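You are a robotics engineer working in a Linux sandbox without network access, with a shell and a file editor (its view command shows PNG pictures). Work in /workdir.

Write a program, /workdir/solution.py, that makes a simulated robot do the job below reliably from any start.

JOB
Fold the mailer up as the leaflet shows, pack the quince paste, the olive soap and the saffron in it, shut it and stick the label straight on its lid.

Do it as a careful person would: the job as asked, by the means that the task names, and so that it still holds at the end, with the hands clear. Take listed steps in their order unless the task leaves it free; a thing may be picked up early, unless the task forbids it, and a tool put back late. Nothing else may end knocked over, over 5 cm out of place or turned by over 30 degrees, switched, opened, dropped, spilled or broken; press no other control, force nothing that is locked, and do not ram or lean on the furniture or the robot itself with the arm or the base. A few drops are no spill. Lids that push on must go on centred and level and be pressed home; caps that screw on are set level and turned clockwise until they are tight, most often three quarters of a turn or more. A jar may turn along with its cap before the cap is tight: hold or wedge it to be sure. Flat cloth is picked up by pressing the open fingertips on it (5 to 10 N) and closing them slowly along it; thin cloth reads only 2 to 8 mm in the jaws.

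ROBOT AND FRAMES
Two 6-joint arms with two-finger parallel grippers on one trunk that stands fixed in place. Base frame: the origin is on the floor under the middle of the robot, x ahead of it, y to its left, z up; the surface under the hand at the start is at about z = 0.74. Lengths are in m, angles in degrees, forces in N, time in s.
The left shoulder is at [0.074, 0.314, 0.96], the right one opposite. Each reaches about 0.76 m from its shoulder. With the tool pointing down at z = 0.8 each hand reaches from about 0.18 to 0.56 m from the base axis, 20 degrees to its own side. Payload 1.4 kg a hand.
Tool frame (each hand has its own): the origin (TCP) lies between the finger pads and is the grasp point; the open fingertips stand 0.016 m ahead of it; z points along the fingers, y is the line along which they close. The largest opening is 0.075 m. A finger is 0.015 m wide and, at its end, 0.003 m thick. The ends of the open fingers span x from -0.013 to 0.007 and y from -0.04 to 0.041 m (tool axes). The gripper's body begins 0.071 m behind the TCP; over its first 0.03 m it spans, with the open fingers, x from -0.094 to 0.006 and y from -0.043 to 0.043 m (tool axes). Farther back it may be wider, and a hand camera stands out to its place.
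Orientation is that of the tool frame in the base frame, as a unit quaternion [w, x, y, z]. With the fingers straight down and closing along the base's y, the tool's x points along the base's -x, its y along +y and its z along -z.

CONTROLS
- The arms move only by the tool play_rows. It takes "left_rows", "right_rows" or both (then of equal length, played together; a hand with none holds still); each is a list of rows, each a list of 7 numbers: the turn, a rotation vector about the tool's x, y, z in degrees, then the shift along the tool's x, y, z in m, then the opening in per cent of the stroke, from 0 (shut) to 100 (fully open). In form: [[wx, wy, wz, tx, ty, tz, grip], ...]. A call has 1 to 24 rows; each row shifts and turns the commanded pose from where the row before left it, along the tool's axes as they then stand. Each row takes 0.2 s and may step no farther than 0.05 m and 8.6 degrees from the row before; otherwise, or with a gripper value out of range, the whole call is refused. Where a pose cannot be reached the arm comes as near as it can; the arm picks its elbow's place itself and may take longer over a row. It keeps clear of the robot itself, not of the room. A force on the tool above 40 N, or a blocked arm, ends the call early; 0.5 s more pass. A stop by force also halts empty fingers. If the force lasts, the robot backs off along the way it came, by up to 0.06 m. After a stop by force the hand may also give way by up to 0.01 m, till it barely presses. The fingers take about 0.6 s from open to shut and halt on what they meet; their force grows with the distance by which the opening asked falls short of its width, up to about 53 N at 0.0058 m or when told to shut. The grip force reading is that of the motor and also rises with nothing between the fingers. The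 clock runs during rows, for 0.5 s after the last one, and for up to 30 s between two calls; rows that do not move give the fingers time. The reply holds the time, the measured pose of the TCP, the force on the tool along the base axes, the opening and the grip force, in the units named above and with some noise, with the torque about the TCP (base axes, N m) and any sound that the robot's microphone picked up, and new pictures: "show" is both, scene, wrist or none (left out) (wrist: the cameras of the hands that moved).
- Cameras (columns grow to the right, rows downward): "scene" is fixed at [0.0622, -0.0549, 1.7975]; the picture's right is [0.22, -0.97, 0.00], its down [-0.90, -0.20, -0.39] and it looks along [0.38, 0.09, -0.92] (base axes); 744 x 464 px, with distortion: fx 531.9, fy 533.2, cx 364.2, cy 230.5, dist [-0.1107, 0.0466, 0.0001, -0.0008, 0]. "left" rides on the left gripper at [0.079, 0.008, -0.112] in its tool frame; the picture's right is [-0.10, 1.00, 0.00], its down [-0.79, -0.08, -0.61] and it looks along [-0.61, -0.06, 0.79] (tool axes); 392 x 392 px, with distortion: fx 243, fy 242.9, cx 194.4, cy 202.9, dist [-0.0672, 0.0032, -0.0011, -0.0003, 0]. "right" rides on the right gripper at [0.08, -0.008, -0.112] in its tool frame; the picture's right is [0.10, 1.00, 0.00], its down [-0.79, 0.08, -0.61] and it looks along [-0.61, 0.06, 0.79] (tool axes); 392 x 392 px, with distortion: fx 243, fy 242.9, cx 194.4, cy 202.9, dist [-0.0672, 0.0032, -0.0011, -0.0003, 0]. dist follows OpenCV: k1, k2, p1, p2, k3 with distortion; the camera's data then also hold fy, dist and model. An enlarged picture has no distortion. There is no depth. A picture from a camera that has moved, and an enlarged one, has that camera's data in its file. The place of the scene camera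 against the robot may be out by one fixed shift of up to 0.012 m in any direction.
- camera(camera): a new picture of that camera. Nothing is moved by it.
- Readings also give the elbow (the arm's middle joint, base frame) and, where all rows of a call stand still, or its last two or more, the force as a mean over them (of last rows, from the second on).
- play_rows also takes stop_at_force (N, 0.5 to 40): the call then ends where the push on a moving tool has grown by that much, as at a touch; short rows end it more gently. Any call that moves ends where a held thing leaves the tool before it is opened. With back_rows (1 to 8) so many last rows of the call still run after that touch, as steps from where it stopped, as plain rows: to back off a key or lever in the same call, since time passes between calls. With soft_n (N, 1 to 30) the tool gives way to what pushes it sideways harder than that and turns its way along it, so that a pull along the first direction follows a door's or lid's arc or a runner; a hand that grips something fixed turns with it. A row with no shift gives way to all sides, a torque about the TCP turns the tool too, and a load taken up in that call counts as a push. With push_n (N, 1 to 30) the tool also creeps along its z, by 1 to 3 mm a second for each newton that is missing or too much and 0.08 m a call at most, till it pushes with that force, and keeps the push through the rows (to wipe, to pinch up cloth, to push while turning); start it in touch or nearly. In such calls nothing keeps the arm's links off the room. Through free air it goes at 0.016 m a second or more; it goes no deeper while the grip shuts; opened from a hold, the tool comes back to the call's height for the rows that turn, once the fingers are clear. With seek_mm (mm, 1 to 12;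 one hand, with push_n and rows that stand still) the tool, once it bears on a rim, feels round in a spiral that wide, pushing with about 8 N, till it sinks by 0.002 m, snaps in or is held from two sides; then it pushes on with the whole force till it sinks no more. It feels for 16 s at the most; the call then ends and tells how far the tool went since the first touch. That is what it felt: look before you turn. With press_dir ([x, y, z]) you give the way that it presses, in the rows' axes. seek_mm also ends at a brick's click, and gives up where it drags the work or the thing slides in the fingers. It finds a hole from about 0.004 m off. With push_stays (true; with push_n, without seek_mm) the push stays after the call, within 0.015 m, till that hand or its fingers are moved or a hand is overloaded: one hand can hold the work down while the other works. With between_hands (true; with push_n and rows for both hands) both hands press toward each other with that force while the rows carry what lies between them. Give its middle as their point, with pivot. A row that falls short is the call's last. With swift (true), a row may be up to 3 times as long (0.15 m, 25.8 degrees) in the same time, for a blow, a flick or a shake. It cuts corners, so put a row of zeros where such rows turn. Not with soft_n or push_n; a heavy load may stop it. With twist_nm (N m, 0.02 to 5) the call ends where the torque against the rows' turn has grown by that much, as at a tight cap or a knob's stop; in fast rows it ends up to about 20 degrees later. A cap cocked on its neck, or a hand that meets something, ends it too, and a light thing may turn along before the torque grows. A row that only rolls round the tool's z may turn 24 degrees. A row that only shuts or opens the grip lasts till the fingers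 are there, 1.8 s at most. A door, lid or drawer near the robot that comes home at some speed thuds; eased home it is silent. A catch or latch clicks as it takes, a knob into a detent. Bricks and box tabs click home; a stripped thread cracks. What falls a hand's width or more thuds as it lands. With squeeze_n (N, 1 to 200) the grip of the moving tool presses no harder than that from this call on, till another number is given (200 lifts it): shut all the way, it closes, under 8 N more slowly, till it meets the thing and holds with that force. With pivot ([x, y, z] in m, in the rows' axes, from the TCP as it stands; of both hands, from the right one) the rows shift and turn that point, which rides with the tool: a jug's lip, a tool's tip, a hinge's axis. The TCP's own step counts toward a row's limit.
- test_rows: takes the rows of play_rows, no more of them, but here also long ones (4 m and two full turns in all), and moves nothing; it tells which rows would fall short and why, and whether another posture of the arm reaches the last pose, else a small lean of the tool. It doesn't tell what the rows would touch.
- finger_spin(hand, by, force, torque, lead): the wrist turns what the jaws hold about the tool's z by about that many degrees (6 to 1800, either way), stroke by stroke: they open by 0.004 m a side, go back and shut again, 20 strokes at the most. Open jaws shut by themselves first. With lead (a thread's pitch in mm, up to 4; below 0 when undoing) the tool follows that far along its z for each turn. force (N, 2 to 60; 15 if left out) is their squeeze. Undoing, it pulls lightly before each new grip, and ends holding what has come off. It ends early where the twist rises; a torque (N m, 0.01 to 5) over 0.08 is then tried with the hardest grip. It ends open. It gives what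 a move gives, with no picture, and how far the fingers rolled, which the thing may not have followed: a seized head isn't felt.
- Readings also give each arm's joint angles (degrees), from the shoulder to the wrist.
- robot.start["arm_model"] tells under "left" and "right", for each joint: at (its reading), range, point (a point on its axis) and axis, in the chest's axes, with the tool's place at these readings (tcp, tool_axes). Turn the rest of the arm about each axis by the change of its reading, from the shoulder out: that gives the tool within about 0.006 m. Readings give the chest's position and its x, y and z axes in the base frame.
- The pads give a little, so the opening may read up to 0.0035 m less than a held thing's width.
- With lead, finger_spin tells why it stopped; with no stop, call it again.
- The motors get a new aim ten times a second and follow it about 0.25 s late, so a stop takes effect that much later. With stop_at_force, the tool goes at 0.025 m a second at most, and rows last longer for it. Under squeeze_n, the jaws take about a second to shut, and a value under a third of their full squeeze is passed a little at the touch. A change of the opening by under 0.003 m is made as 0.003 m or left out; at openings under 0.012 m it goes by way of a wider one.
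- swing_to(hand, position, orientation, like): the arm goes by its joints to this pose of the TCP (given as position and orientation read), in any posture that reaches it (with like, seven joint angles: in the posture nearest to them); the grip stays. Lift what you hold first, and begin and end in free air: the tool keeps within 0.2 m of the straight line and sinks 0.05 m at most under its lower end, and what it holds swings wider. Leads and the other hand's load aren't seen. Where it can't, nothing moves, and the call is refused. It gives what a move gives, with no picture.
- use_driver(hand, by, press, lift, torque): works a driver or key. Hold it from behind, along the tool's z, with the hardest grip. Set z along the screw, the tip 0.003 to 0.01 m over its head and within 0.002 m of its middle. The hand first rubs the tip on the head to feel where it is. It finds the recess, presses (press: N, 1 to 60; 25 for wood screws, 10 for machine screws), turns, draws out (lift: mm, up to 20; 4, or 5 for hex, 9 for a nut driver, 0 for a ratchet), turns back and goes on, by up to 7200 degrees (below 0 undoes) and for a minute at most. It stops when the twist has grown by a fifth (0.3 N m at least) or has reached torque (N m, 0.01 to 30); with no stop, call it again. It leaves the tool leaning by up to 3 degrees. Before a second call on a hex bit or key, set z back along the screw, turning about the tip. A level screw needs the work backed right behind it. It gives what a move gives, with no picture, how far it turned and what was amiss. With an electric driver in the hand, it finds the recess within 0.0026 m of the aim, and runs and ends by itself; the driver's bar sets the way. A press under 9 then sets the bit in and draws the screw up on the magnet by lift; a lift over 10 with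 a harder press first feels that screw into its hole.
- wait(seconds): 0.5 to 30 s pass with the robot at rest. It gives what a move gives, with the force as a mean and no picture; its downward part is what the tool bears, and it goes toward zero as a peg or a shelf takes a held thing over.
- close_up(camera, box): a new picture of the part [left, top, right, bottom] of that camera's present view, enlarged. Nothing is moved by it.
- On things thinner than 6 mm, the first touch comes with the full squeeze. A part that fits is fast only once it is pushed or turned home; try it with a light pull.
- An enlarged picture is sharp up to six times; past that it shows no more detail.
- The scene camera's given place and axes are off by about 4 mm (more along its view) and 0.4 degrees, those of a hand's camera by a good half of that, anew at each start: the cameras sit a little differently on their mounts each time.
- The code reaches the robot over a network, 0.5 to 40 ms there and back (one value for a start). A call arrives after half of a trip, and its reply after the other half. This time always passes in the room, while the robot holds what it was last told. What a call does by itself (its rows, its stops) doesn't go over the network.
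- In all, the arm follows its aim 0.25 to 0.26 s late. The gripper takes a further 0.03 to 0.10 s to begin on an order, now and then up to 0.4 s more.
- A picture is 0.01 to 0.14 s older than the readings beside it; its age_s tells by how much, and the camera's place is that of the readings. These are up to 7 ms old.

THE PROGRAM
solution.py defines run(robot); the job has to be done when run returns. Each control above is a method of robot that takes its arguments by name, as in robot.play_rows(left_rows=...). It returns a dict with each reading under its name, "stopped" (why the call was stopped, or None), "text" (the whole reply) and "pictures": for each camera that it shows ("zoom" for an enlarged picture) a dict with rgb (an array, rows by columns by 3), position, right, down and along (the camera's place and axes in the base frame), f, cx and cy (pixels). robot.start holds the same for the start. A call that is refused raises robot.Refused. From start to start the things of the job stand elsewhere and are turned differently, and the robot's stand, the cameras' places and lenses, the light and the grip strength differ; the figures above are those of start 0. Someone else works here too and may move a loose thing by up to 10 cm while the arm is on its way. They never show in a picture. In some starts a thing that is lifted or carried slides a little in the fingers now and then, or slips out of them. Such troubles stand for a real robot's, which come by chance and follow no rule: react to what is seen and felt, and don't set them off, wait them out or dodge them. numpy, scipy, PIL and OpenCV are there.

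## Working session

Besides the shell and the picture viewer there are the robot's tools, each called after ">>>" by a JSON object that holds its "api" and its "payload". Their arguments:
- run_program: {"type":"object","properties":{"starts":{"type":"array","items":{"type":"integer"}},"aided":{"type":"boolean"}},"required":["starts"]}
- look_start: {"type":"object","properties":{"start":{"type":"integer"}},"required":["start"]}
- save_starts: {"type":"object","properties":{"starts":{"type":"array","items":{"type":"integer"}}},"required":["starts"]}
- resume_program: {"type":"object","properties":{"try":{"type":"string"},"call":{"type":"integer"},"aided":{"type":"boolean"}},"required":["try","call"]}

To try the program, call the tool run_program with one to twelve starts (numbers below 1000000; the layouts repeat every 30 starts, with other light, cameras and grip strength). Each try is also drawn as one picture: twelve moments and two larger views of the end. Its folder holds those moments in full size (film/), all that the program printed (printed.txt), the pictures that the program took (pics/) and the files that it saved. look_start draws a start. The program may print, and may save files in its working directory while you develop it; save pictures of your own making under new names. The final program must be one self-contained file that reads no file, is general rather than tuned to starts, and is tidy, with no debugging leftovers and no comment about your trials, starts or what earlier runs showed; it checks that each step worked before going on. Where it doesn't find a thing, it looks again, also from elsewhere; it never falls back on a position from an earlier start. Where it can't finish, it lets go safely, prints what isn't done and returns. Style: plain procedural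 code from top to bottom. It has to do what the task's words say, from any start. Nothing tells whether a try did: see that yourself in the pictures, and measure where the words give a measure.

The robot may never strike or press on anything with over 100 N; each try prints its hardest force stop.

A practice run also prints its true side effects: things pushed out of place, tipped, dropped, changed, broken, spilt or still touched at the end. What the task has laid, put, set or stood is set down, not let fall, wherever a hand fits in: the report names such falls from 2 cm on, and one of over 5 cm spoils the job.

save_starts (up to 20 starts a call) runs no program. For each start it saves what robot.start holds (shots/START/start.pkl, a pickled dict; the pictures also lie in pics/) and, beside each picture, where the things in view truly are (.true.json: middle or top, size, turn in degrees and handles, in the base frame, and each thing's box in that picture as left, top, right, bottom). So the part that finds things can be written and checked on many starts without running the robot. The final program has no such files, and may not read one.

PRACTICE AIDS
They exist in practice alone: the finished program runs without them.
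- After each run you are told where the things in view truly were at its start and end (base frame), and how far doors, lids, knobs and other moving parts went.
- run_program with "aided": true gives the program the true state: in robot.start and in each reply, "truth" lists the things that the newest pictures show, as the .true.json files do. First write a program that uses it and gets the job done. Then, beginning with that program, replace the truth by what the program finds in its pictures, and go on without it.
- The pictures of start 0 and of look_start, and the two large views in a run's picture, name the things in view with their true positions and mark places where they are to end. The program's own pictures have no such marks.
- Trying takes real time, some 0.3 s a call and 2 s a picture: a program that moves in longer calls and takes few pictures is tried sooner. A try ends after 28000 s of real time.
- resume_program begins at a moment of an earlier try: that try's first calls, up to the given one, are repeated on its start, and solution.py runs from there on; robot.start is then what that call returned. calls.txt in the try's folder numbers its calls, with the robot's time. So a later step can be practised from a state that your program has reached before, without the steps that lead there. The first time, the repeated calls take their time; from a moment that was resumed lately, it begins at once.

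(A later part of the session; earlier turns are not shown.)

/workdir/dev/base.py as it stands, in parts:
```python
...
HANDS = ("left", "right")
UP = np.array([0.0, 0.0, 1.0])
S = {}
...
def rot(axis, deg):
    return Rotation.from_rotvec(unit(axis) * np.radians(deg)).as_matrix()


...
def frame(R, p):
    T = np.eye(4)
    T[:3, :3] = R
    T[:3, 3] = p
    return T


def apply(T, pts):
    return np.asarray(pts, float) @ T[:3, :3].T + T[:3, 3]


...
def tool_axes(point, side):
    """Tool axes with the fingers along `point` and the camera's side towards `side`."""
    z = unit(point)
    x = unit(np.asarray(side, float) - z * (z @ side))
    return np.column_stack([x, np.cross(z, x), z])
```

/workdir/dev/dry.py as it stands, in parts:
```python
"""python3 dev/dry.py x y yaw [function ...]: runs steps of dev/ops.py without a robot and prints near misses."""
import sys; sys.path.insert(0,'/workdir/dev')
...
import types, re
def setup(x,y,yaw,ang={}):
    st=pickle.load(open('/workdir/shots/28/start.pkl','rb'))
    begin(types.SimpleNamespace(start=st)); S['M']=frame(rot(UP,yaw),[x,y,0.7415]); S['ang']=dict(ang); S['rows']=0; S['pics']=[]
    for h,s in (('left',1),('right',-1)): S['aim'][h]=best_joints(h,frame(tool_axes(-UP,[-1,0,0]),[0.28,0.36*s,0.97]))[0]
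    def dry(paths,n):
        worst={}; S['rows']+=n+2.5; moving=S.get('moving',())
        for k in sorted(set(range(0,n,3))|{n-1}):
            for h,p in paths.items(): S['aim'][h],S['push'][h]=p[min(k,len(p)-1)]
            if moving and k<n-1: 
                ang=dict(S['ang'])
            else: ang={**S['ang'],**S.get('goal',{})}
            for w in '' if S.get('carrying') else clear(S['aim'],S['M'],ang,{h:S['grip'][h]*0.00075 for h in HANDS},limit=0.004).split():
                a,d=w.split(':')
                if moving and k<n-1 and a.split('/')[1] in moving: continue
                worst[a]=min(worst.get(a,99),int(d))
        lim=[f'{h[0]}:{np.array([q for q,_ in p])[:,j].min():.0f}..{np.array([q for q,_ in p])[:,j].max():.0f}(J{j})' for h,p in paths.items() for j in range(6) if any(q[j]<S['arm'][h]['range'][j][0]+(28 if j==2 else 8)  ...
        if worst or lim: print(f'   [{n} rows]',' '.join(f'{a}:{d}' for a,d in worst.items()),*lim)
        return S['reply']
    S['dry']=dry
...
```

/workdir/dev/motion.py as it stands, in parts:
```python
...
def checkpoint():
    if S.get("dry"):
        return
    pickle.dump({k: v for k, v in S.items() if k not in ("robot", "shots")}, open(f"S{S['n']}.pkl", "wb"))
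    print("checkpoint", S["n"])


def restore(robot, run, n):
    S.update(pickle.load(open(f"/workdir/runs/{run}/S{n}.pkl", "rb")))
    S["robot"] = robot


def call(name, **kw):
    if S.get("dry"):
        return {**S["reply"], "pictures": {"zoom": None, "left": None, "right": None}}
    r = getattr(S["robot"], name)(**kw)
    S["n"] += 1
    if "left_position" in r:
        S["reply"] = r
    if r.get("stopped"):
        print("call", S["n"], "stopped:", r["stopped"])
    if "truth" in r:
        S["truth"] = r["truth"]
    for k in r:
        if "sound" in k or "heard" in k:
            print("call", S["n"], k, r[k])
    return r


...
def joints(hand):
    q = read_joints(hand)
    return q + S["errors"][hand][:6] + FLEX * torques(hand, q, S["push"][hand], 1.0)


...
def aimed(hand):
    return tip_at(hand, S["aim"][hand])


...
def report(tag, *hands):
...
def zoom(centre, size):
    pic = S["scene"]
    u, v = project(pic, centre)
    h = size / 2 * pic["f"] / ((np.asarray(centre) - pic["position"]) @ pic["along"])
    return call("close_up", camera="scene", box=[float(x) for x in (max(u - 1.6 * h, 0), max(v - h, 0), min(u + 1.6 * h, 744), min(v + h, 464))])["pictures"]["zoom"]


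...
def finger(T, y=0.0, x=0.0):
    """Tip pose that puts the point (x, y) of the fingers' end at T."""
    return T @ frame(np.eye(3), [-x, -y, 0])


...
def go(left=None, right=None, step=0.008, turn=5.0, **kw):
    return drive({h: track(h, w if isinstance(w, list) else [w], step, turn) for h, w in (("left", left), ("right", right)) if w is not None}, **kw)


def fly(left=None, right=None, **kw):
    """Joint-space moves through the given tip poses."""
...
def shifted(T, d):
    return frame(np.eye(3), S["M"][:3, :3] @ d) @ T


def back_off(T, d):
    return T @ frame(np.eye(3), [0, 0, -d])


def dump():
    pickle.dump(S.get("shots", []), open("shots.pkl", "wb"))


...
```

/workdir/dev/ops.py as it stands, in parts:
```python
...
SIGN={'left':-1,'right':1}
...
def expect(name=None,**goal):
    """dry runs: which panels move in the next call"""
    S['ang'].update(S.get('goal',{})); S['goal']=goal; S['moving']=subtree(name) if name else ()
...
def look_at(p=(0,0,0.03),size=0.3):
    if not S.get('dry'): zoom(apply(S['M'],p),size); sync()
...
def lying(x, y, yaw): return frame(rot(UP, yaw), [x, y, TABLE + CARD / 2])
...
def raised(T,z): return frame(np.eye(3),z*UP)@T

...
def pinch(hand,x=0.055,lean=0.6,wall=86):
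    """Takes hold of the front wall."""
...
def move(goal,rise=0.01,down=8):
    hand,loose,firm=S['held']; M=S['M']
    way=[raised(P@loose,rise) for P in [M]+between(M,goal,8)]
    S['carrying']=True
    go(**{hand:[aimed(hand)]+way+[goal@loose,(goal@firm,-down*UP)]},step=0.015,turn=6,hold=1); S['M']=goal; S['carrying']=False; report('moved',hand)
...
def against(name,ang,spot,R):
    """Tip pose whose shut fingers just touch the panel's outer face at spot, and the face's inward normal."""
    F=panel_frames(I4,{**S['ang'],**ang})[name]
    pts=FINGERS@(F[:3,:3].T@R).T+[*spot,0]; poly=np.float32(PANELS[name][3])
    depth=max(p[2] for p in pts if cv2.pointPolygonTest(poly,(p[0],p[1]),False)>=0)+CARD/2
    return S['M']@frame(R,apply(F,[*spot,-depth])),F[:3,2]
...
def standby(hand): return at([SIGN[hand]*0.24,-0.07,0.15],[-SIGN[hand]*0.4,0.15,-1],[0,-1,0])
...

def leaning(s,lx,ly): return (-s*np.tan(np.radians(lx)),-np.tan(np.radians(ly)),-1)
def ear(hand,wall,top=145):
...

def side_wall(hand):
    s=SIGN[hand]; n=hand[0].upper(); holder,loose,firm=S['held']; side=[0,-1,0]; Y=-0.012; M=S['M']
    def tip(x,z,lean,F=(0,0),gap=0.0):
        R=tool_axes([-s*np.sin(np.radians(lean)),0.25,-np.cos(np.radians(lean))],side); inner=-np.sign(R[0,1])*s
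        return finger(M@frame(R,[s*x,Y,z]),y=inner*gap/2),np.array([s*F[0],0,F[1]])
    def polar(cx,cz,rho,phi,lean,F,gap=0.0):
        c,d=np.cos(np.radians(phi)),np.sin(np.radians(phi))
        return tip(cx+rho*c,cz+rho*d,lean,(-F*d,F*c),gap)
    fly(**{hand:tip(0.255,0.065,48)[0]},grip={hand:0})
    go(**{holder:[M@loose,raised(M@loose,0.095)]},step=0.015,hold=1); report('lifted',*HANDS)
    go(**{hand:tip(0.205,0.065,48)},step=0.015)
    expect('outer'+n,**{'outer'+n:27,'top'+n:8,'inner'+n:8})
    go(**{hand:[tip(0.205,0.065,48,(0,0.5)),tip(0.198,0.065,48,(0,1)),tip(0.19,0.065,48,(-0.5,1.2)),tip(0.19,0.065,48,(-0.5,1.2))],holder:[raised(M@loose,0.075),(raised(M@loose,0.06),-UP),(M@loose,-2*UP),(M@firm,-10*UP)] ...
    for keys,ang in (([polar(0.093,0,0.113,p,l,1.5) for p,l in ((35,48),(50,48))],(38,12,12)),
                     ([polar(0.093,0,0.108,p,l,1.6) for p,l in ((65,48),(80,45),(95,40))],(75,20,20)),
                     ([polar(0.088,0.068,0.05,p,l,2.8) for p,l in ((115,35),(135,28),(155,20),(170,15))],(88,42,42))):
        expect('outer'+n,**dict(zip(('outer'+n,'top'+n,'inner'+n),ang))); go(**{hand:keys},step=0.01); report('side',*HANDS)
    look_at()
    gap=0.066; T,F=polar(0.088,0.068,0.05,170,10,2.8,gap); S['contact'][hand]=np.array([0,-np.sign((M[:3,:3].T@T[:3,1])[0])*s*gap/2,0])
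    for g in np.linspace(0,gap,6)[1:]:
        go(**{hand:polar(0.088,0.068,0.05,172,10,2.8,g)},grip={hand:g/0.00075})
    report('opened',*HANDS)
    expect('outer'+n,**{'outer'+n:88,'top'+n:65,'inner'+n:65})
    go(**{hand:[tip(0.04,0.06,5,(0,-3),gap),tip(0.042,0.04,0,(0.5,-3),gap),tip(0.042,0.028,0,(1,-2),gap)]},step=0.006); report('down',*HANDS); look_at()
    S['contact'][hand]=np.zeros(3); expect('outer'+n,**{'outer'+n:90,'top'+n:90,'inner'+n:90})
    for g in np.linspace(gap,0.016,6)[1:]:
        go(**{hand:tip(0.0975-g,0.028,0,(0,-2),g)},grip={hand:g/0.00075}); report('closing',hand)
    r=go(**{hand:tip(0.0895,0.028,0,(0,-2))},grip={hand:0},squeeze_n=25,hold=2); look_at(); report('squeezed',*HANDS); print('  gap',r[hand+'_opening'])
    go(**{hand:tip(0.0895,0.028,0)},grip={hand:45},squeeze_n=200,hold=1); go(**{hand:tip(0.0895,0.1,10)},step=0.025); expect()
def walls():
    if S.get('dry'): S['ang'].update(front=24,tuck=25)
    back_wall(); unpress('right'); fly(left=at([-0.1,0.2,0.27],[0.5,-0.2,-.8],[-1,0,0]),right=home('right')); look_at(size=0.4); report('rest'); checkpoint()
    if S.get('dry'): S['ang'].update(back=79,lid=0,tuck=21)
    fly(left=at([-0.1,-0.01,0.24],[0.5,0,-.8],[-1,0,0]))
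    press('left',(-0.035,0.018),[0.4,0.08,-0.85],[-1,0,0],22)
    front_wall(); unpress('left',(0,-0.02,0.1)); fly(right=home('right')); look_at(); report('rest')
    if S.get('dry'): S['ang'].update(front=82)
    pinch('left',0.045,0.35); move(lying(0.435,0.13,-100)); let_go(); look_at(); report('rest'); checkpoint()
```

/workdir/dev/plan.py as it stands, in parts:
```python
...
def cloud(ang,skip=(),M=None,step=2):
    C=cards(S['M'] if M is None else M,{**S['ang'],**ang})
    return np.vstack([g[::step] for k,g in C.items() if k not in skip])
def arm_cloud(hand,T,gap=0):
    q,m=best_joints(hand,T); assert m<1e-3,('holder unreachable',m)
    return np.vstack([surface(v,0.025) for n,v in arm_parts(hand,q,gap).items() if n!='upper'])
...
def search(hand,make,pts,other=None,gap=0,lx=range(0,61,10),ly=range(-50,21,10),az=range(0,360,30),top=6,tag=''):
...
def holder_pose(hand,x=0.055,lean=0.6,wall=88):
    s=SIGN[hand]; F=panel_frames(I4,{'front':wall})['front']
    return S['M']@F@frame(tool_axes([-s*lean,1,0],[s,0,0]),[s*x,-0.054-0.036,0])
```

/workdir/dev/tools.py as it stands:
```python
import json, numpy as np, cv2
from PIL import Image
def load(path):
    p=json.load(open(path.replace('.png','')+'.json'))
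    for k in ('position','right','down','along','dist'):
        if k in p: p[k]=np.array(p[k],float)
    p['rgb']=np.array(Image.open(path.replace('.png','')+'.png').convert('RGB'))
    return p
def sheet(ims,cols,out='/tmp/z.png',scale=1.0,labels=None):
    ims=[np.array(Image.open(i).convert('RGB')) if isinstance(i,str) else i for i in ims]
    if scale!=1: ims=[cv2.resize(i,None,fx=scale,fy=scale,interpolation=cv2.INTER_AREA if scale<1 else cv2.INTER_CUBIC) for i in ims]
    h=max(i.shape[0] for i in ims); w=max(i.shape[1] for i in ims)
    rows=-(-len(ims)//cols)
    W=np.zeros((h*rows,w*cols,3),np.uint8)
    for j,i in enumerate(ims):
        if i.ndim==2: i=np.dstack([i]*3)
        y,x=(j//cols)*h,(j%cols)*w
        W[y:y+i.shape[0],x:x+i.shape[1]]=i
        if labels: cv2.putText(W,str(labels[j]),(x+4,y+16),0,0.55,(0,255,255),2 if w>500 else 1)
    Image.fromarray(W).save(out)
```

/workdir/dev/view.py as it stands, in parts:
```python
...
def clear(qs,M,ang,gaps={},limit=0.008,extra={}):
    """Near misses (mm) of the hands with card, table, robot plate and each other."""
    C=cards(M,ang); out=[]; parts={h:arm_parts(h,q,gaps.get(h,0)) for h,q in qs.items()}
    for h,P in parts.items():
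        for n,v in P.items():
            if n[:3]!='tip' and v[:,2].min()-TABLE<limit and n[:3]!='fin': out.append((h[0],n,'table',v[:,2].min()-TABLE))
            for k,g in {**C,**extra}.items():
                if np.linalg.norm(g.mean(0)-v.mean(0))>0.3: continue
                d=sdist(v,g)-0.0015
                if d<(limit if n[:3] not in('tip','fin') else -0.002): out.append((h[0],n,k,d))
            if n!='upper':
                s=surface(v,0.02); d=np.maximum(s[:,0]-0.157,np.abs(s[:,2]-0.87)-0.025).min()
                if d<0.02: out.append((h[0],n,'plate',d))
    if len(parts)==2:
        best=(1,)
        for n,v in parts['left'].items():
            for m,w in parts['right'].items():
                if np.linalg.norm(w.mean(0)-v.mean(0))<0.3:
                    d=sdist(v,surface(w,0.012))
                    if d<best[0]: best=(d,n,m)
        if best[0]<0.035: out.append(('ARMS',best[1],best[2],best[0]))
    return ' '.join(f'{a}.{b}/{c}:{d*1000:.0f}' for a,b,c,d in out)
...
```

```bash
cd /workdir; python3 - <<'E'
import json,numpy as np,sys
sys.path.insert(0,'dev')
from base import *
pts=[]
for s in range(30):
    t=json.load(open(f'shots/{s}/pics/000_scene.true.json'))
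    t=t if isinstance(t,list) else t.get('things',t)
    l=[x for x in t if x['name']=='label'][0]
    T=frame(rot(UP,l['yaw']),[*l['centre'][:2],0.74])
    e=np.linspace(-.06,.06,9)
    pts.append(apply(T,[(x,0.041+y,z) for x in e for y in e for z in (0.02,0.05,0.075) if max(abs(x),abs(y))>0.055 or z>0.07]+[(x,-0.042,0.075) for x in (-.028,0,.028)]))
pts=np.vstack(pts); _,i=np.unique(np.round(pts/0.012),axis=0,return_index=True); pts=pts[i]; pts=pts[pts[:,1]>-0.3]
np.save('dev/feeders.npy',pts); print(pts.shape)
for x in np.arange(0.34,0.7,0.03):
    m=np.abs(pts[:,0]-x)<0.015; print(round(x,2),m.any() and round(pts[m,1].max(),3),end='; ')
E
python3 - <<'E'
s=open('/workdir/dev/dry.py').read()
s=s.replace("limit=0.004).split()","limit=0.004,extra={'feeder':FEED}).split()").replace("def setup(","FEED=np.load('/workdir/dev/feeders.npy')\ndef setup(")
open('/workdir/dev/dry.py','w').write(s)
s=open('/workdir/dev/view.py').read()
s=s.replace("if np.linalg.norm(g.mean(0)-v.mean(0))>0.3: continue","if np.linalg.norm(g.mean(0)-v.mean(0))>0.45: continue").replace("if d<(limit if n[:3] not in('tip','fin') else -0.002)","if d<(0.015 if k=='feeder' else limit if n[:3] not in('tip','fin') else -0.002)")
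open('/workdir/dev/view.py','w').write(s)
s=open('/workdir/dev/plan.py').read()
s=s.replace("return np.vstack([g[::step] for k,g in C.items() if k not in skip])","return np.vstack([g[::step] for k,g in C.items() if k not in skip]+[FEED])")
open('/workdir/dev/plan.py','w').write(s)
s=open('/workdir/dev/motion.py').read()
s=s.replace('''    for k in r:
        if "sound" in k''','''    if "left_position" in r:
        LOG.append(dict(n=S["n"], q={h: joints(h) for h in HANDS}, aim=dict(S["aim"]), gap={h: r[h + "_opening"] for h in HANDS}, truth=S.get("truth"), M=S.get("M"), gauge=S.get("gauge")))
    for k in r:
        if "sound" in k''').replace("def call(name","LOG = []\n\n\ndef call(name").replace('''open("shots.pkl", "wb"))''','''open("shots.pkl", "wb"))
    pickle.dump(LOG, open("log.pkl", "wb"))''')
open('/workdir/dev/motion.py','w').write(s)
E
cat > /tmp/d2.py <<'E'
import sys; sys.path.insert(0,'/workdir/dev')
from dry import *
from ops import *
setup(*map(float,sys.argv[1:4]),dict(front=88,back=77,tuck=20,fearR=-30,fearL=-30,bearL=-10,bearR=-10))
pinch('left'); move(S['M'],0.0)
ear('right','back'); ear('right','front'); side_wall('right')
E
python3 /tmp/d2.py 0.435 0.13 -100 | grep -B1 -A1 feeder | cut -c1-200
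```

```text
(1142, 3)
0.34 -0.236; 0.37 -0.184; 0.4 -0.17; 0.43 -0.158; 0.46 -0.132; 0.49 -0.11; 0.52 -0.12; 0.55 -0.102; 0.58 -0.102; 0.61 -0.102; 0.64 -0.088; 0.67 -0.1; -- moved
   [12 rows] r.fin-1/feeder:13 r.body/feeder:6
   [4 rows] r.fin1/feeder:7 r.fin-1/feeder:1 r.body/feeder:-13 r.motor/feeder:-9
   [8 rows] r.fin1/feeder:7 r.fin-1/feeder:3 r.body/feeder:-14 r.motor/feeder:-9
-- bearR
   [12 rows] r.fin1/feeder:11 r.fin-1/feeder:5 r.body/feeder:-16 r.motor/feeder:2
-- bearR
--
-- held
   [14 rows] r.body/feeder:13
   [10 rows] l.tip-1/front:-3 l.fin-1/front:-3 r.body/feeder:13
-- lifted
```

```bash
cd /workdir; python3 - <<'E'
s=open('dev/ops.py').read()
a=s.index("def leaning("); b=s.index("def side_wall(")
new='''def leaning(s,lx,ly,az):
    """Tool axes in the mailer's frame: the hand leans outward by lx and to the back by ly; az is the camera's bearing."""
    m=np.array([s,1,1])
    return tool_axes(-m*[np.tan(np.radians(lx)),np.tan(np.radians(ly)),1],m*(rot(UP,az)@[1,0,0]))
def swing(s,name,spot,keys,step=8):
    """keys: (angle, force, lx, ly, az)"""
    rows=np.array(keys,float); way=[]
    for a,b in zip(rows,rows[1:]):
        for k in np.linspace(a,b,int(abs(b[0]-a[0])/step)+2)[bool(way):]:
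            T,n=against(name,{name:k[0]},(s*spot[0],spot[1]),leaning(s,*k[2:])); way.append((T,k[1]*n))
    return way
def ear(hand,wall,top=145):
    s=SIGN[hand]; name=wall[0]+'ear'+hand[0].upper(); first=S['ang'].get(name,0)-22
    if wall=='back':
        spot=(0.130,0.071); P=(40,-42,235)
        keys=[(first,0,42,6,270),(first+22,0,42,6,270),(20,2,42,0,270),(45,2.3,40,-20,260),(75,2.3,38,-40,240),(top,2.3,*P)]
    else:
        P=(34,-7,0); spot=(0.127,-0.087); keys=[(first,0,*P),(first+22,0,*P),(20,2,*P),(90,2.3,*P),(top-10,2.3,*P)]
    way=swing(s,name,spot,keys); T=way[0][0]
    fly(**{hand:shifted(back_off(T,0.04),[s*0.02,0,0.03])},grip={hand:0}); go(**{hand:T},step=0.02)
    n=len(way)//3
    for part,a in ((way[:n],30),(way[n:2*n],85),(way[2*n:],top)):
        expect(name,**{name:a}); go(**{hand:part},step=0.01); report(name,*HANDS)
    call('wait',seconds=2); look_at(); report('held',hand)
    expect(name,**{name:88}); go(**{hand:swing(s,name,spot,[keys[-1],(110,0.5,*P),(65,0,*P)],15)},step=0.015); expect()
    go(**{hand:back_off(aimed(hand),0.06)},step=0.03)

'''
s=s[:a]+new+s[b:]
a=s.index("def side_wall("); b=s.index("def walls(")
new='''def side_wall(hand):
    s=SIGN[hand]; n=hand[0].upper(); holder,loose,firm=S['held']; M=S['M']; names=('outer'+n,'top'+n,'inner'+n)
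    def tip(x,z,lean,F=(0,0),gap=0.0,Y=-0.008):
        R=leaning(s,lean,-18,270); inner=-np.sign(R[0,1])*s
        return finger(M@frame(R,[s*x,Y,z]),y=inner*gap/2),np.array([s*F[0],0,F[1]])
    def polar(cx,cz,rho,phi,lean,F,gap=0.0):
        c,d=np.cos(np.radians(phi)),np.sin(np.radians(phi))
        return tip(cx+rho*c,cz+rho*d,lean,(-F*d,F*c),gap)
    fly(**{hand:tip(0.25,0.045,48,Y=-0.025)[0]},grip={hand:0})
    go(**{holder:[M@loose,raised(M@loose,0.09)]},step=0.015,hold=1); report('lifted',*HANDS)
    go(**{hand:tip(0.2,0.045,48,Y=-0.025)},step=0.015)
    expect(names[0],**dict(zip(names,(25,8,8))))
    go(**{hand:[tip(0.198,0.048,48,(0,0.5),Y=-0.02),tip(0.194,0.052,48,(0,1),Y=-0.015),tip(0.19,0.055,48,(-0.5,1.2)),tip(0.187,0.055,48,(-0.5,1.2))],holder:[raised(M@loose,0.075),(raised(M@loose,0.06),-UP),(M@loose,-2*UP),(M@firm,-10*UP)]}); report('under',*HANDS)
    for keys,ang in (([polar(0.093,0,0.108,p,l,1.5) for p,l in ((38,48),(50,48))],(42,10,10)),
                     ([polar(0.093,0,0.108,p,l,1.6) for p,l in ((65,48),(80,45),(95,40))],(85,12,12)),
                     ([polar(0.09,0.068,0.045,p,l,2.8) for p,l in ((115,35),(135,28))],(90,30,17)),
                     ([polar(0.088,0.068,0.045,p,l,2.8) for p,l in ((155,20),(175,15))],(90,70,17))):
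        expect(names[0],**dict(zip(names,ang))); go(**{hand:keys},step=0.01); report('side',*HANDS)
    look_at(); checkpoint()
    gap=0.066; T,F=polar(0.088,0.068,0.045,175,10,2.8,gap); S['contact'][hand]=np.array([0,-np.sign((M[:3,:3].T@T[:3,1])[0])*s*gap/2,0])
    for g in np.linspace(0,gap,4)[1:]:
        go(**{hand:polar(0.088,0.068,0.045,175,10,2.8,g)},grip={hand:g/0.00075})
    report('opened',*HANDS)
    expect(names[0],**dict(zip(names,(90,90,40))))
    go(**{hand:[tip(0.044,0.06,5,(0,-3),gap),tip(0.046,0.04,0,(0.5,-3),gap),tip(0.05,0.028,0,(1,-2),gap)]},step=0.006); report('down',*HANDS); look_at()
    S['contact'][hand]=np.zeros(3); expect(names[0],**dict(zip(names,(90,90,90))))
    for g in np.linspace(gap,0.016,5)[1:]:
        go(**{hand:tip(0.0975-g,0.028,0,(0,-2),g)},grip={hand:g/0.00075}); report('closing',hand)
    r=go(**{hand:tip(0.0895,0.028,0,(0,-2))},grip={hand:0},squeeze_n=25,hold=2); look_at(); report('squeezed',*HANDS); print('  gap',r[hand+'_opening'])
    go(**{hand:tip(0.0895,0.028,0)},grip={hand:45},squeeze_n=200,hold=1); go(**{hand:tip(0.0895,0.1,10)},step=0.025); expect()
'''
s=s[:a]+new+s[b:]
open('dev/ops.py','w').write(s)
E
for p in "0.41 0.15 -105" "0.41 0.14 -110"; do python3 /tmp/d2.py $p 2>&1| tr '\n' ' ' | sed 's/  */ /g' | cut -c1-1500; echo; echo; done
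```

```text
 gap 0.0749 -- moved [4 rows] r.body/feeder:2 r.motor/feeder:11 [8 rows] r.body/feeder:-6 r.motor/feeder:2 -- bearR [12 rows] r.body/feeder:0 -- bearR -- bearR -- held [17 rows] r.cam/plate:-20 r.stick/plate:2 -- fearR -- fearR -- fearR -- held [14 rows] r.cam/plate:-3 r.body/feeder:10 [9 rows] l.tip-1/front:-3 l.fin-1/front:-3 r.body/feeder:10 r.cam/plate:-3 -- lifted [4 rows] r.body/feeder:11 r.cam/plate:0 [14 rows] r.cam/plate:15 l.tip-1/front:-4 l.fin-1/front:-3 -- under [5 rows] r.tip1/innerR:-4 r.tip-1/innerR:-3 -- side [9 rows] r.tip1/innerR:-3 r.tip-1/innerR:-3 -- side -- side -- side [2 rows] ARMS.body/fin1:35 [2 rows] ARMS.body/fin1:35 -- opened [8 rows] r.tip1/innerR:-3 -- down [2 rows] ARMS.body/body:34 -- closing -- closing -- closing -- closing [3 rows] r.tip-1/fearR:-3 r.tip1/topR:-2 r.tip1/innerR:-5 r.fin1/topR:-5 r.fin1/innerR:-5 r.tip-1/outerR:-4 r.tip-1/topR:-2 r.fin-1/outerR:-5 r.fin-1/topR:-5 -- squeezed gap 0.0749 


 gap 0.0749 -- moved [4 rows] r.fin-1/feeder:13 r.body/feeder:-2 r.motor/feeder:-1 [8 rows] r.body/feeder:-12 r.motor/feeder:-1 r.fin-1/feeder:15 -- bearR [12 rows] r.body/feeder:2 -- bearR -- bearR -- held [2 rows] r.cam/plate:19 [17 rows] r.cam/plate:-25 r.stick/plate:-13 -- fearR -- fearR -- fearR -- held [14 rows] r.cam/plate:-25 r.stick/plate:-5 [9 rows] l.tip-1/front:-3 l.fin-1/front:-3 r.stick/plate:-5 r.cam/plate:-25 -- lifted [4 rows] r.stick/plate:0 r.cam/plate:-22 [14 rows] r.stick/plate:18 r.cam/plate:-6 l.tip-1/front:-4 l.fin-1/front:-3 -- under [5 rows] r.cam/plate:10 r.tip1/innerR:-4 r.tip-1/innerR:-3 -- side [9 rows] r.tip1/innerR:-3 r.tip-1/innerR:-3 -- side -- side -- side [2 rows] ARMS.body/fin1:35 [2 rows] ARMS.body/fin1:35 -- opened [8 rows] r.tip1/innerR:-3 -- down [2 rows] ARMS.body/body:34 -- closing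 -- closing -- closing -- closing [3 rows] r.tip-1/fearR:-3 r.tip1/topR:-2 r.tip1/innerR:-5 r.fin1/topR:-5 r.fin1/innerR:-5 r.tip-1/outerR:-4 r.tip-1/topR:-2 r.fin-1/outerR:-5 r.fin-1/topR:-5 -- squeezed gap 0.0749 
```

```bash
cd /workdir; sed -i 's/P=(34,-7,0); spot/P=(34,-7,330); spot/' dev/ops.py
cat > /tmp/d2.py <<'E'
import sys; sys.path.insert(0,'/workdir/dev')
from dry import *
from ops import *
setup(0.435,0.13,-100,dict(front=88,back=77,tuck=20,fearR=-30,fearL=-30,bearL=-10,bearR=-10))
pinch('left'); move(lying(0.42,0.17,-90))
ear('right','back'); ear('right','front'); move(lying(0.425,0.13,-98)); side_wall('right')
E
python3 /tmp/d2.py 2>&1| tr '\n' ' ' | sed 's/  */ /g' | cut -c1-1500
```

```text
 gap 0.0749 -- moved [14 rows] r:14..97(J2) Traceback (most recent call last): File "/tmp/d2.py", line 6, in <module> ear('right','back'); ear('right','front'); move(lying(0.425,0.13,-98)); side_wall('right') ~~~^^^^^^^^^^^^^^^^ File "/workdir/dev/ops.py", line 190, in ear fly(**{hand:shifted(back_off(T,0.04),[s*0.02,0,0.03])},grip={hand:0}); go(**{hand:T},step=0.02) ~~^^^^^^^^^^^^^^^^^^^^^^ File "/workdir/dev/motion.py", line 239, in go return drive({h: track(h, w if isinstance(w, list) else [w], step, turn) for h, w in (("left", left), ("right", right)) if w is not None}, **kw) ~~~~~^^^^^^^^^^^^^^^^^^^^^^^^^^^^^^^^^^^^^^^^^^^^^^^^^^ File "/workdir/dev/motion.py", line 197, in track raise ValueError(("UNREACHABLE", hand, round(miss, 4), q.round())) ValueError: ('UNREACHABLE', 'right', np.float64(0.0005), array([21., 86., 14., 67., 50., 25.])) 
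```

```bash
cd /workdir; cat > /tmp/p1.py <<'E'
import sys; sys.path.insert(0,'/workdir/dev')
from plan import *
for x,y,yaw in eval(sys.argv[1]):
  setup(x,y,yaw,dict(front=88,back=78,tuck=22,fearR=-30,fearL=-30,bearL=-10))
  other=arm_cloud('left',holder_pose('left')); print(x,y,yaw)
  for e in (-32,20,60,150):
    pts=np.vstack([cloud(dict(back=b,bearR=max(e,-10)),('base','outerR','topR','innerR','bearR')) for b in ((74,80) if e<0 or e>100 else (74,90))])
    def make(R):
        T,n=against('bearR',{'bearR':e},(0.131,0.072),R)
        return T if R[:,2]@n>(-0.7 if e<0 else -0.1) else None
    search('right',make,pts,other,tag=e,lx=(30,37,44,51),ly=(-40,-30,-20,-10,0,10),az=range(210,361,20),top=4)
E
python3 /tmp/p1.py "[(0.42,0.13,-90),(0.42,0.15,-98),(0.42,0.17,-105)]" > /tmp/a & python3 /tmp/p1.py "[(0.42,0.13,-100),(0.42,0.15,-85),(0.42,0.2,-112)]"; wait; cat /tmp/a
```

```text
0.42 0.13 -100
-32  (44,0,310)8body (37,10,290)4body
20  (51,-20,310)7cam/table/arm (51,0,330)7body (37,-10,290)4body (30,0,270)1body
60  (30,-40,230)26fin-1/table/arm (30,-40,210)26fin-1/table/arm (37,-40,250)24fin-1/table/arm (44,-40,270)21body
150  (30,-20,350)19body (44,-40,210)14body/table/arm (37,-30,330)14body (30,-40,270)14body
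0.42 0.15 -85
-32  (30,-10,230)11fin-1/table/arm (51,-10,270)9fin-1/table/arm (44,-10,250)8body (51,-10,290)8fin-1/table/arm
20  (51,0,290)17motor (51,-10,310)14cam (44,0,270)13body (44,0,250)9body
60  (30,-40,210)26fin-1/table/arm (30,-40,230)23body (44,-40,270)22body (30,-40,250)20body
150  (30,-20,350)19body (44,-40,210)14body/table/arm (37,-30,330)14body (30,-40,270)14body
0.42 0.13 -90
-32  (44,0,290)11body (51,-10,310)6cam (44,0,270)6motor (37,0,250)3body
20  (37,10,270)4body (37,-10,290)4body (44,10,310)3body
60  (30,-40,210)26body (30,-40,250)20body (30,-40,230)18body (30,-40,330)18body
150  (30,-20,350)19body (44,-40,210)14body/table/arm (37,-30,330)14body (30,-40,270)14body
0.42 0.15 -98
-32  (44,10,290)13fin-1/table/arm (44,10,310)12fin-1/table/arm (37,10,270)10body (30,-10,230)8body
20  (51,-10,310)13body (44,-10,290)12body (37,-10,270)10body (51,0,330)7cam/table/arm
60  (30,-40,230)26fin-1/table/arm (30,-40,210)26fin-1/table/arm (37,-40,250)24fin-1/table/arm (44,-40,270)22body
150  (30,-20,350)19body (44,-40,210)14body/table/arm (37,-30,330)14body (30,-40,270)14body
0.42 0.17 -105
-32  (44,10,290)13fin-1/table/arm (44,10,310)12fin-1/table/arm (37,0,250)11body (44,10,270)11body
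20  (51,-20,290)17body (51,-20,250)16body (44,10,270)16body (51,-10,310)15body
60  (30,-40,230)26fin-1/table/arm (37,-40,250)24fin-1/table/arm (44,-40,270)22body (37,-30,350)21body
150  (30,-20,350)19body (37,-30,330)14body (44,-40,210)14J5 (30,-40,270)14bodyTraceback (most recent call last):
  File "/tmp/p1.py", line 5, in <module>
    other=arm_cloud('left',holder_pose('left')); print(x,y,yaw)
  File "/workdir/dev/plan.py", line 14, in arm_cloud
    q,m=best_joints(hand,T); assert m<1e-3,('holder unreachable',m)
                                    ^^^^^^
AssertionError: ('holder unreachable', np.float64(0.006056628347834156))
```

```bash
cd /workdir; python3 - <<'E'
s=open('dev/ops.py').read()
s=s.replace("spot=(0.130,0.071); P=(40,-42,235)","spot=(0.131,0.072); P=(33,-40,265)")
s=s.replace("keys=[(first,0,42,6,270),(first+22,0,42,6,270),(20,2,42,0,270),(45,2.3,40,-20,260),(75,2.3,38,-40,240),(top,2.3,*P)]","keys=[(first,0,44,0,285),(first+22,0,44,0,285),(20,2,44,-10,285),(45,2.3,42,-28,270),(75,2.3,38,-40,255),(top,2.3,*P)]")
s=s.replace("R=leaning(s,lean,-18,270)","R=leaning(s,lean,np.interp(lean,[15,45],[-26,-15]),270)")
open('dev/ops.py','w').write(s)
E
cat > /tmp/d2.py <<'E'
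import sys; sys.path.insert(0,'/workdir/dev')
from dry import *
from ops import *
setup(0.435,0.13,-100,dict(front=88,back=77,tuck=20,fearR=-30,fearL=-30,bearL=-10,bearR=-10))
pinch('left'); move(lying(0.42,0.15,-98))
ear('right','back'); ear('right','front'); side_wall('right')
E
python3 /tmp/d2.py 2>&1| tr '\n' ' ' | sed 's/  */ /g' | cut -c1-1500
```

```text
 gap 0.0749 -- moved [4 rows] r.body/feeder:9 [9 rows] r.body/feeder:5 -- bearR -- bearR -- bearR -- held [10 rows] r.cam/plate:17 -- fearR -- fearR -- fearR -- held [9 rows] r.fin-1/feeder:10 r.body/feeder:2 [9 rows] l.tip-1/front:-3 l.fin-1/front:-3 r.fin-1/feeder:10 r.body/feeder:2 -- lifted [4 rows] r.body/feeder:1 [14 rows] r.body/feeder:8 l.tip-1/front:-4 l.fin-1/front:-3 -- under [5 rows] r.tip1/innerR:-4 r.tip-1/innerR:-3 -- side [9 rows] r.tip1/innerR:-3 r.tip-1/innerR:-3 -- side -- side [4 rows] ARMS.body/body:33 -- side [2 rows] ARMS.body/body:34 -- opened [8 rows] ARMS.body/fin1:34 r.tip1/innerR:-3 -- down [2 rows] ARMS.body/body:34 -- closing -- closing -- closing -- closing [3 rows] r.tip-1/fearR:-3 r.fin-1/fearR:-3 r.tip1/topR:-3 r.tip1/innerR:-5 r.fin1/topR:-5 r.fin1/innerR:-5 r.tip-1/outerR:-4 r.tip-1/topR:-3 r.fin-1/outerR:-5 r.fin-1/topR:-5 -- squeezed gap 0.0749 
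```

```bash
cd /workdir; sed -i 's/R=leaning(s,lean,np.interp(lean,\[15,45\],\[-26,-15\]),270)/R=leaning(s,lean,np.interp(lean,[15,45],[-26,-15]),np.interp(lean,[25,48],[270,290]))/; s/fly(\*\*{hand:tip(0.25,0.045,48,Y=-0.025)\[0\]}/fly(**{hand:tip(0.243,0.05,48,Y=-0.025)[0]}/' dev/ops.py;  python3 /tmp/d2.py 2>&1| tr '\n' ' ' | sed 's/  */ /g' | cut -c150-600
cat > solution.py <<'E'
import sys,time
sys.path.insert(0,'/workdir/dev')
from ops import *
from vision import *
def run(robot):
    restore(robot,'040_start10',135); np.set_printoptions(precision=1,suppress=True)
    try:
        pinch('left'); move(lying(0.42,0.15,-98)); look_at()
        ear('right','back'); ear('right','front'); fly(right=standby('right')); look_at(); report('rest'); checkpoint()
        side_wall('right'); fly(right=standby('right')); look_at(); report('rest'); checkpoint()
    finally: dump()
E
```

```text
-- fearR -- held [7 rows] r.body/feeder:11 [9 rows] l.tip-1/front:-3 l.fin-1/front:-3 r.body/feeder:11 -- lifted [14 rows] l.tip-1/front:-4 l.fin-1/front:-3 r.tip1/innerR:-2 r.tip-1/innerR:-4 -- under [5 rows] r.tip1/innerR:-4 r.tip-1/innerR:-3 -- side [9 rows] r.tip1/innerR:-3 r.tip-1/innerR:-3 -- side -- side [4 rows] ARMS.body/body:33 -- side [2 rows] ARMS.body/body:34 -- opened [8 rows] ARMS.body/fin1:35 r.tip1/innerR:-3 -- down [2 rows] ARMS.
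```

>>> {"api": "resume_program", "payload": {"try": "040_start10", "call": 135, "aided": true}}

```text
start 10: the program crashed; ended at 327 s after 47 calls; force stops 0; side effects: parcel front is still touched; parcel right inner is still touched; picture: runs/042_start10/film.png
truly, at the start (base frame, m): mailer middle [0.517, 0.128, 0.741], turned 13.0 degrees; quince paste middle [0.433, 0.536, 0.749], turned 103.0 degrees; mailer inside top [0.516, 0.132, 0.743], turned 13.0 degrees; olive soap middle [0.586, 0.528, 0.749], turned -175.0 degrees; saffron middle [0.407, -0.254, 0.748], turned -112.0 degrees; label middle [0.505, -0.18, 0.815], turned -90.0 degrees; mailer left inner wall middle [0.325, 0.085, 0.741], turned to 0.0 degrees (shut 90.0, open 0.0); mailer left wall top middle [0.359, 0.092, 0.741], turned to 0.0 degrees (shut 90.0, open 0.0); mailer left lid wing middle [0.376, 0.272, 0.741], turned to 0.0 degrees (shut 90.0, open 0.0); mailer left front ear middle [0.425, 0.02, 0.741], turned to -0.0 degrees (shut 90.0, open 0.0); mailer left back ear middle [0.387, 0.186, 0.741], turned to 0.0 degrees (shut 90.0, open 0.0); mailer left outer wall middle [0.394, 0.1, 0.741], turned to -0.0 degrees (shut 90.0, open 0.0); mailer lid middle [0.479, 0.295, 0.741], turned to -0.0 degrees (shut 90.0, open 0.0); mailer tuck flap middle [0.462, 0.374, 0.741], turned to -0.0 degrees (shut 90.0, open 0.0); mailer back wall middle [0.498, 0.212, 0.741], turned to -0.0 degrees (shut 90.0, open 0.0); mailer front wall middle [0.536, 0.044, 0.741], turned to 0.0 degrees (shut 90.0, open 0.0)
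truly, at the end (base frame, m): mailer middle [0.415, 0.149, 0.742], turned -99.0 degrees; quince paste middle [0.433, 0.536, 0.749], turned 103.0 degrees; mailer inside top [0.419, 0.149, 0.743], turned -99.0 degrees; olive soap middle [0.586, 0.528, 0.749], turned -175.0 degrees; saffron middle [0.407, -0.254, 0.748], turned -112.0 degrees; label middle [0.505, -0.18, 0.815], turned -90.0 degrees; mailer right inner wall middle [0.397, 0.035, 0.828], turned to 9.6 degrees (shut 90.0, open 0.0); mailer left front ear middle [0.365, 0.27, 0.771], turned to -30.3 degrees (shut 90.0, open 0.0); mailer front wall middle [0.359, 0.159, 0.774], turned to 83.3 degrees (shut 90.0, open 0.0); mailer right wall top middle [0.394, 0.019, 0.797], turned to 56.3 degrees (shut 90.0, open 0.0); mailer right front ear middle [0.367, 0.063, 0.776], turned to 81.3 degrees (shut 90.0, open 0.0); mailer right outer wall middle [0.397, 0.038, 0.768], turned to 51.9 degrees (shut 90.0, open 0.0); mailer left outer wall middle [0.436, 0.274, 0.742], turned to 0.6 degrees (shut 90.0, open 0.0); mailer right back ear middle [0.444, 0.046, 0.78], turned to 71.6 degrees (shut 90.0, open 0.0); mailer right lid wing middle [0.496, 0.029, 0.851], turned to 0.1 degrees (shut 90.0, open 0.0); mailer left wall top middle [0.442, 0.309, 0.742], turned to -0.1 degrees (shut 90.0, open 0.0)
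truly, parts that move: mailer left inner wall turns from 90 (shut) to 0 (open) degrees: 0 at the start, 0 to 0 on the way, -0 at the end; mailer left wall top turns from 90 (shut) to 0 (open) degrees: 0 at the start, -0.1 to 0 on the way, -0.1 at the end; mailer left lid wing turns from 90 (shut) to 0 (open) degrees: 0 at the start, 0 to 0.1 on the way, 0.1 at the end; mailer left front ear turns from 90 (shut) to 0 (open) degrees: -0 at the start, -30.4 to -0 on the way, -30.3 at the end; mailer left back ear turns from 90 (shut) to 0 (open) degrees: 0 at the start, -9.7 to 0 on the way, -8.8 at the end; mailer left outer wall turns from 90 (shut) to 0 (open) degrees: -0 at the start, -0 to 0.6 on the way, 0.6 at the end; mailer lid turns from 90 (shut) to 0 (open) degrees: -0 at the start, -0.3 to -0 on the way, -0.3 at the end; mailer tuck flap turns from 90 (shut) to 0 (open) degrees: -0 at the start, -0 to 19.2 on the way, 19.2 at the end
earR:90 front:86 innerR:26 outerR:90 topR:65
checkpoint 169
172 opened |l p[-53, -56, 35] e[-9, 2, -1] F[-4, 1, 17] |r p[86, -10, 69] e[-1, 1, 3] F[-2, 1, 2] |M [411, 164, 742] -97 t0 bearR:64 fearL:-30 fearR:80 front:86 innerR:22 outerR:38 topR:89
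173 down |l p[-53, -56, 35] e[-9, 2, -1] F[-4, 1, 17] |r p[121, -16, 19] e[25, -4, -9] F[0, 1, 2] |M [411, 164, 742] -97 t0 bearL:-9 bearR:64 fearL:-30 fearR:79 front:86 innerR:12 outerR:24 topR:58
175 closing |r p[121, -18, 20] e[38, -6, -8] F[9, -1, 5] |M [411, 164, 741] -97 t0 bearL:-9 bearR:64 fearL:-30 fearR:72 front:85 innerR:7 outerR:25 topR:79
176 closing |r p[121, -18, 21] e[32, -6, -7] F[-4, 3, 0] |M [411, 164, 741] -97 t0 bearL:-9 bearR:64 fearL:-30 fearR:71 front:85 innerR:7 outerR:25 topR:96
177 closing |r p[122, -18, 20] e[27, -6, -8] F[-4, 3, 1] |M [411, 164, 741] -97 t0 bearL:-9 bearR:64 fearL:-30 fearR:70 front:84 innerR:7 outerR:24 topR:96
178 closing |r p[124, -16, 21] e[22, -4, -7] F[-6, 4, -1] |M [411, 164, 741] -97 t0 bearL:-9 bearR:64 fearL:-30 fearR:69 front:84 innerR:7 outerR:23 topR:96
180 squeezed |l p[-53, -57, 35] e[-10, 1, -1] F[-4, -2, 18] |r p[124, -16, 21] e[22, -4, -7] F[-4, 3, 1] |M [411, 164, 741] -97 t0 bearL:-9 bearR:64 fearL:-30 fearR:69 front:84 innerR:7 outerR:23 topR:90
  gap 0.0546
call 182 stopped: stopped in row 3 (right hand): the held thing left the tool; the commanded pose is now the measured one
Traceback (most recent call last):
  File "solution.py", line 10, in run
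    side_wall('right'); fly(right=standby('right')); look_at(); report('rest'); checkpoint()
    ~~~~~~~~~^^^^^^^^^
  File "/workdir/dev/ops.py", line 227, in side_wall
    go(**{hand:tip(0.0895,0.028,0)},grip={hand:45},squeeze_n=200,hold=1); go(**{hand:tip(0.0895,0.1,10)},step=0.025); expect()
                                                                          ~~^^^^^^^^^^^^^^^^^^^^^^^^^^^^^^^^^^^^^^^^
  File "/workdir/dev/motion.py", line 239, in go
    return drive({h: track(h, w if isinstance(w, list) else [w], step, turn) for h, w in (("left", left), ("right", right)) if w is not None}, **kw)
  File "/workdir/dev/motion.py", line 230, in drive
    if S.get("strict", True): raise ValueError("stopped")
                              ^^^^^^^^^^^^^^^^^^^^^^^^^^^
ValueError: stopped
```

```bash
cd /workdir; head -22 runs/042_start10/printed.txt | cut -c1-220; python3 -c "
import sys; sys.path.insert(0,'dev')
from tools import *
import glob
f=sorted(glob.glob('runs/042_start10/pics/*zoom.png'))[3:7]
sheet(f,2,labels=[x[-12:] for x in f],scale=0.8)"
```

```text
  gap 0.0021
139 moved |l p[-55, -57, 35] e[0, 0, -1] F[0, 3, 13] |M [407, 152, 742] -98 t0 back:76 bearL:-10 fearL:-30 fearR:-30 front:86
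143 bearR |l p[-56, -56, 35] e[0, 0, -1] F[-1, 2, 13] |r p[131, 49, 21] e[-1, -4, 3] F[-3, 5, -3] |M [406, 152, 742] -99 t0 bearR:23 fearL:-30 fearR:-30 front:87
144 bearR |l p[-56, -56, 35] e[0, 0, -1] F[1, 1, 12] |r p[101, 19, 33] e[-6, -3, 6] F[-1, 2, -1] |M [406, 152, 742] -99 t0 back:76 bearR:82 fearL:-30 fearR:-30 front:86
145 bearR |l p[-55, -55, 35] e[0, 0, -1] F[1, 2, 12] |r p[55, 38, 32] e[-4, 7, 8] F[3, -2, 2] |M [407, 152, 742] -99 t0 back:64 bearR:144 fearL:-30 fearR:-30 front:86
147 held |r p[55, 38, 32] e[-4, 7, 8] F[3, -2, 1] |M [407, 152, 742] -98 t0 back:64 bearR:144 fearL:-30 fearR:-30 front:86
152 fearR |l p[-56, -56, 35] e[0, 0, -1] F[0, 2, 11] |r p[122, -69, 37] e[-5, 4, 5] F[0, -2, -3] |M [407, 152, 742] -98 t0 bearL:-10 bearR:81 fearL:-30 front:86
153 fearR |l p[-56, -56, 34] e[0, 0, -2] F[1, 2, 11] |r p[109, -30, 41] e[-8, -1, 6] F[4, -5, 1] |M [407, 152, 742] -98 t0 bearL:-10 bearR:81 fearL:-30 fearR:65 front:86
154 fearR |l p[-56, -56, 35] e[0, 0, -1] F[0, 1, 12] |r p[63, -31, 37] e[-4, -5, 2] F[5, -2, 1] |M [407, 152, 742] -98 t0 back:64 bearR:81 fearL:-30 fearR:142 front:86
156 held |r p[63, -31, 37] e[-4, -5, 2] F[3, 0, 1] |M [407, 152, 742] -98 t0 back:64 bearR:81 fearL:-30 fearR:142 front:86
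160 rest |M [407, 152, 742] -98 t0 back:64 bearL:-10 fearL:-30 fearR:79 front:86
checkpoint 160
162 lifted |l p[-54, -56, 126] e[1, -1, 0] F[0, 0, -2] |r p[244, -28, 49] e[1, -3, -1] F[-1, 0, 2] |M [396, 154, 802] -99 t36 bearL:-9 fearL:-30 fearR:79 front:52
164 under |l p[-65, -55, 35] e[-10, 2, -1] F[-5, 2, 16] |r p[187, -5, 56] e[0, 3, 1] F[3, 0, 2] |M [411, 164, 742] -97 t0 bearL:-9 bearR:81 fearL:-30 fearR:79 front:86 innerR:11 outerR:21 topR:12
165 side |l p[-64, -56, 35] e[-9, 1, -1] F[-4, 1, 16] |r p[159, -6, 88] e[-4, 2, 6] F[3, 0, -3] |M [411, 164, 742] -97 t0 bearL:-9 bearR:81 fearL:-30 fearR:81 front:86 innerR:9 outerR:42 topR:10
166 side |l p[-65, -55, 35] e[-10, 1, -1] F[-3, 2, 16] |r p[80, -8, 110] e[-3, 0, 2] F[5, -3, 0] |M [411, 164, 742] -97 t0 bearR:88 fearL:-30 fearR:89 front:86 innerR:6 outerR:86 topR:7
167 side |l p[-65, -55, 35] e[-10, 1, -1] F[-4, 0, 14] |r p[59, -10, 99] e[1, -2, -1] F[6, -4, 1] |M [411, 164, 742] -97 t0 bearR:91 fearL:-30 fearR:90 front:86 innerR:13 outerR:90 topR:25
168 side |l p[-65, -55, 35] e[-10, 1, -1] F[-4, 1, 17] |r p[42, -11, 73] e[-1, -3, 1] F[7, -3, 4] |M [411, 164, 742] -97 t0 back:64 bearR:95 fearL:-30 fearR:90 front:86 innerR:26 outerR:90 topR:65
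checkpoint 169
172 opened |l p[-53, -56, 35] e[-9, 2, -1] F[-4, 1, 17] |r p[86, -10, 69] e[-1, 1, 3] F[-2, 1, 2] |M [411, 164, 742] -97 t0 bearR:64 fearL:-30 fearR:80 front:86 innerR:22 outerR:38 topR:89
173 down |l p[-53, -56, 35] e[-9, 2, -1] F[-4, 1, 17] |r p[121, -16, 19] e[25, -4, -9] F[0, 1, 2] |M [411, 164, 742] -97 t0 bearL:-9 bearR:64 fearL:-30 fearR:79 front:86 innerR:12 outerR:24 topR:58
175 closing |r p[121, -18, 20] e[38, -6, -8] F[9, -1, 5] |M [411, 164, 741] -97 t0 bearL:-9 bearR:64 fearL:-30 fearR:72 front:85 innerR:7 outerR:25 topR:79
```

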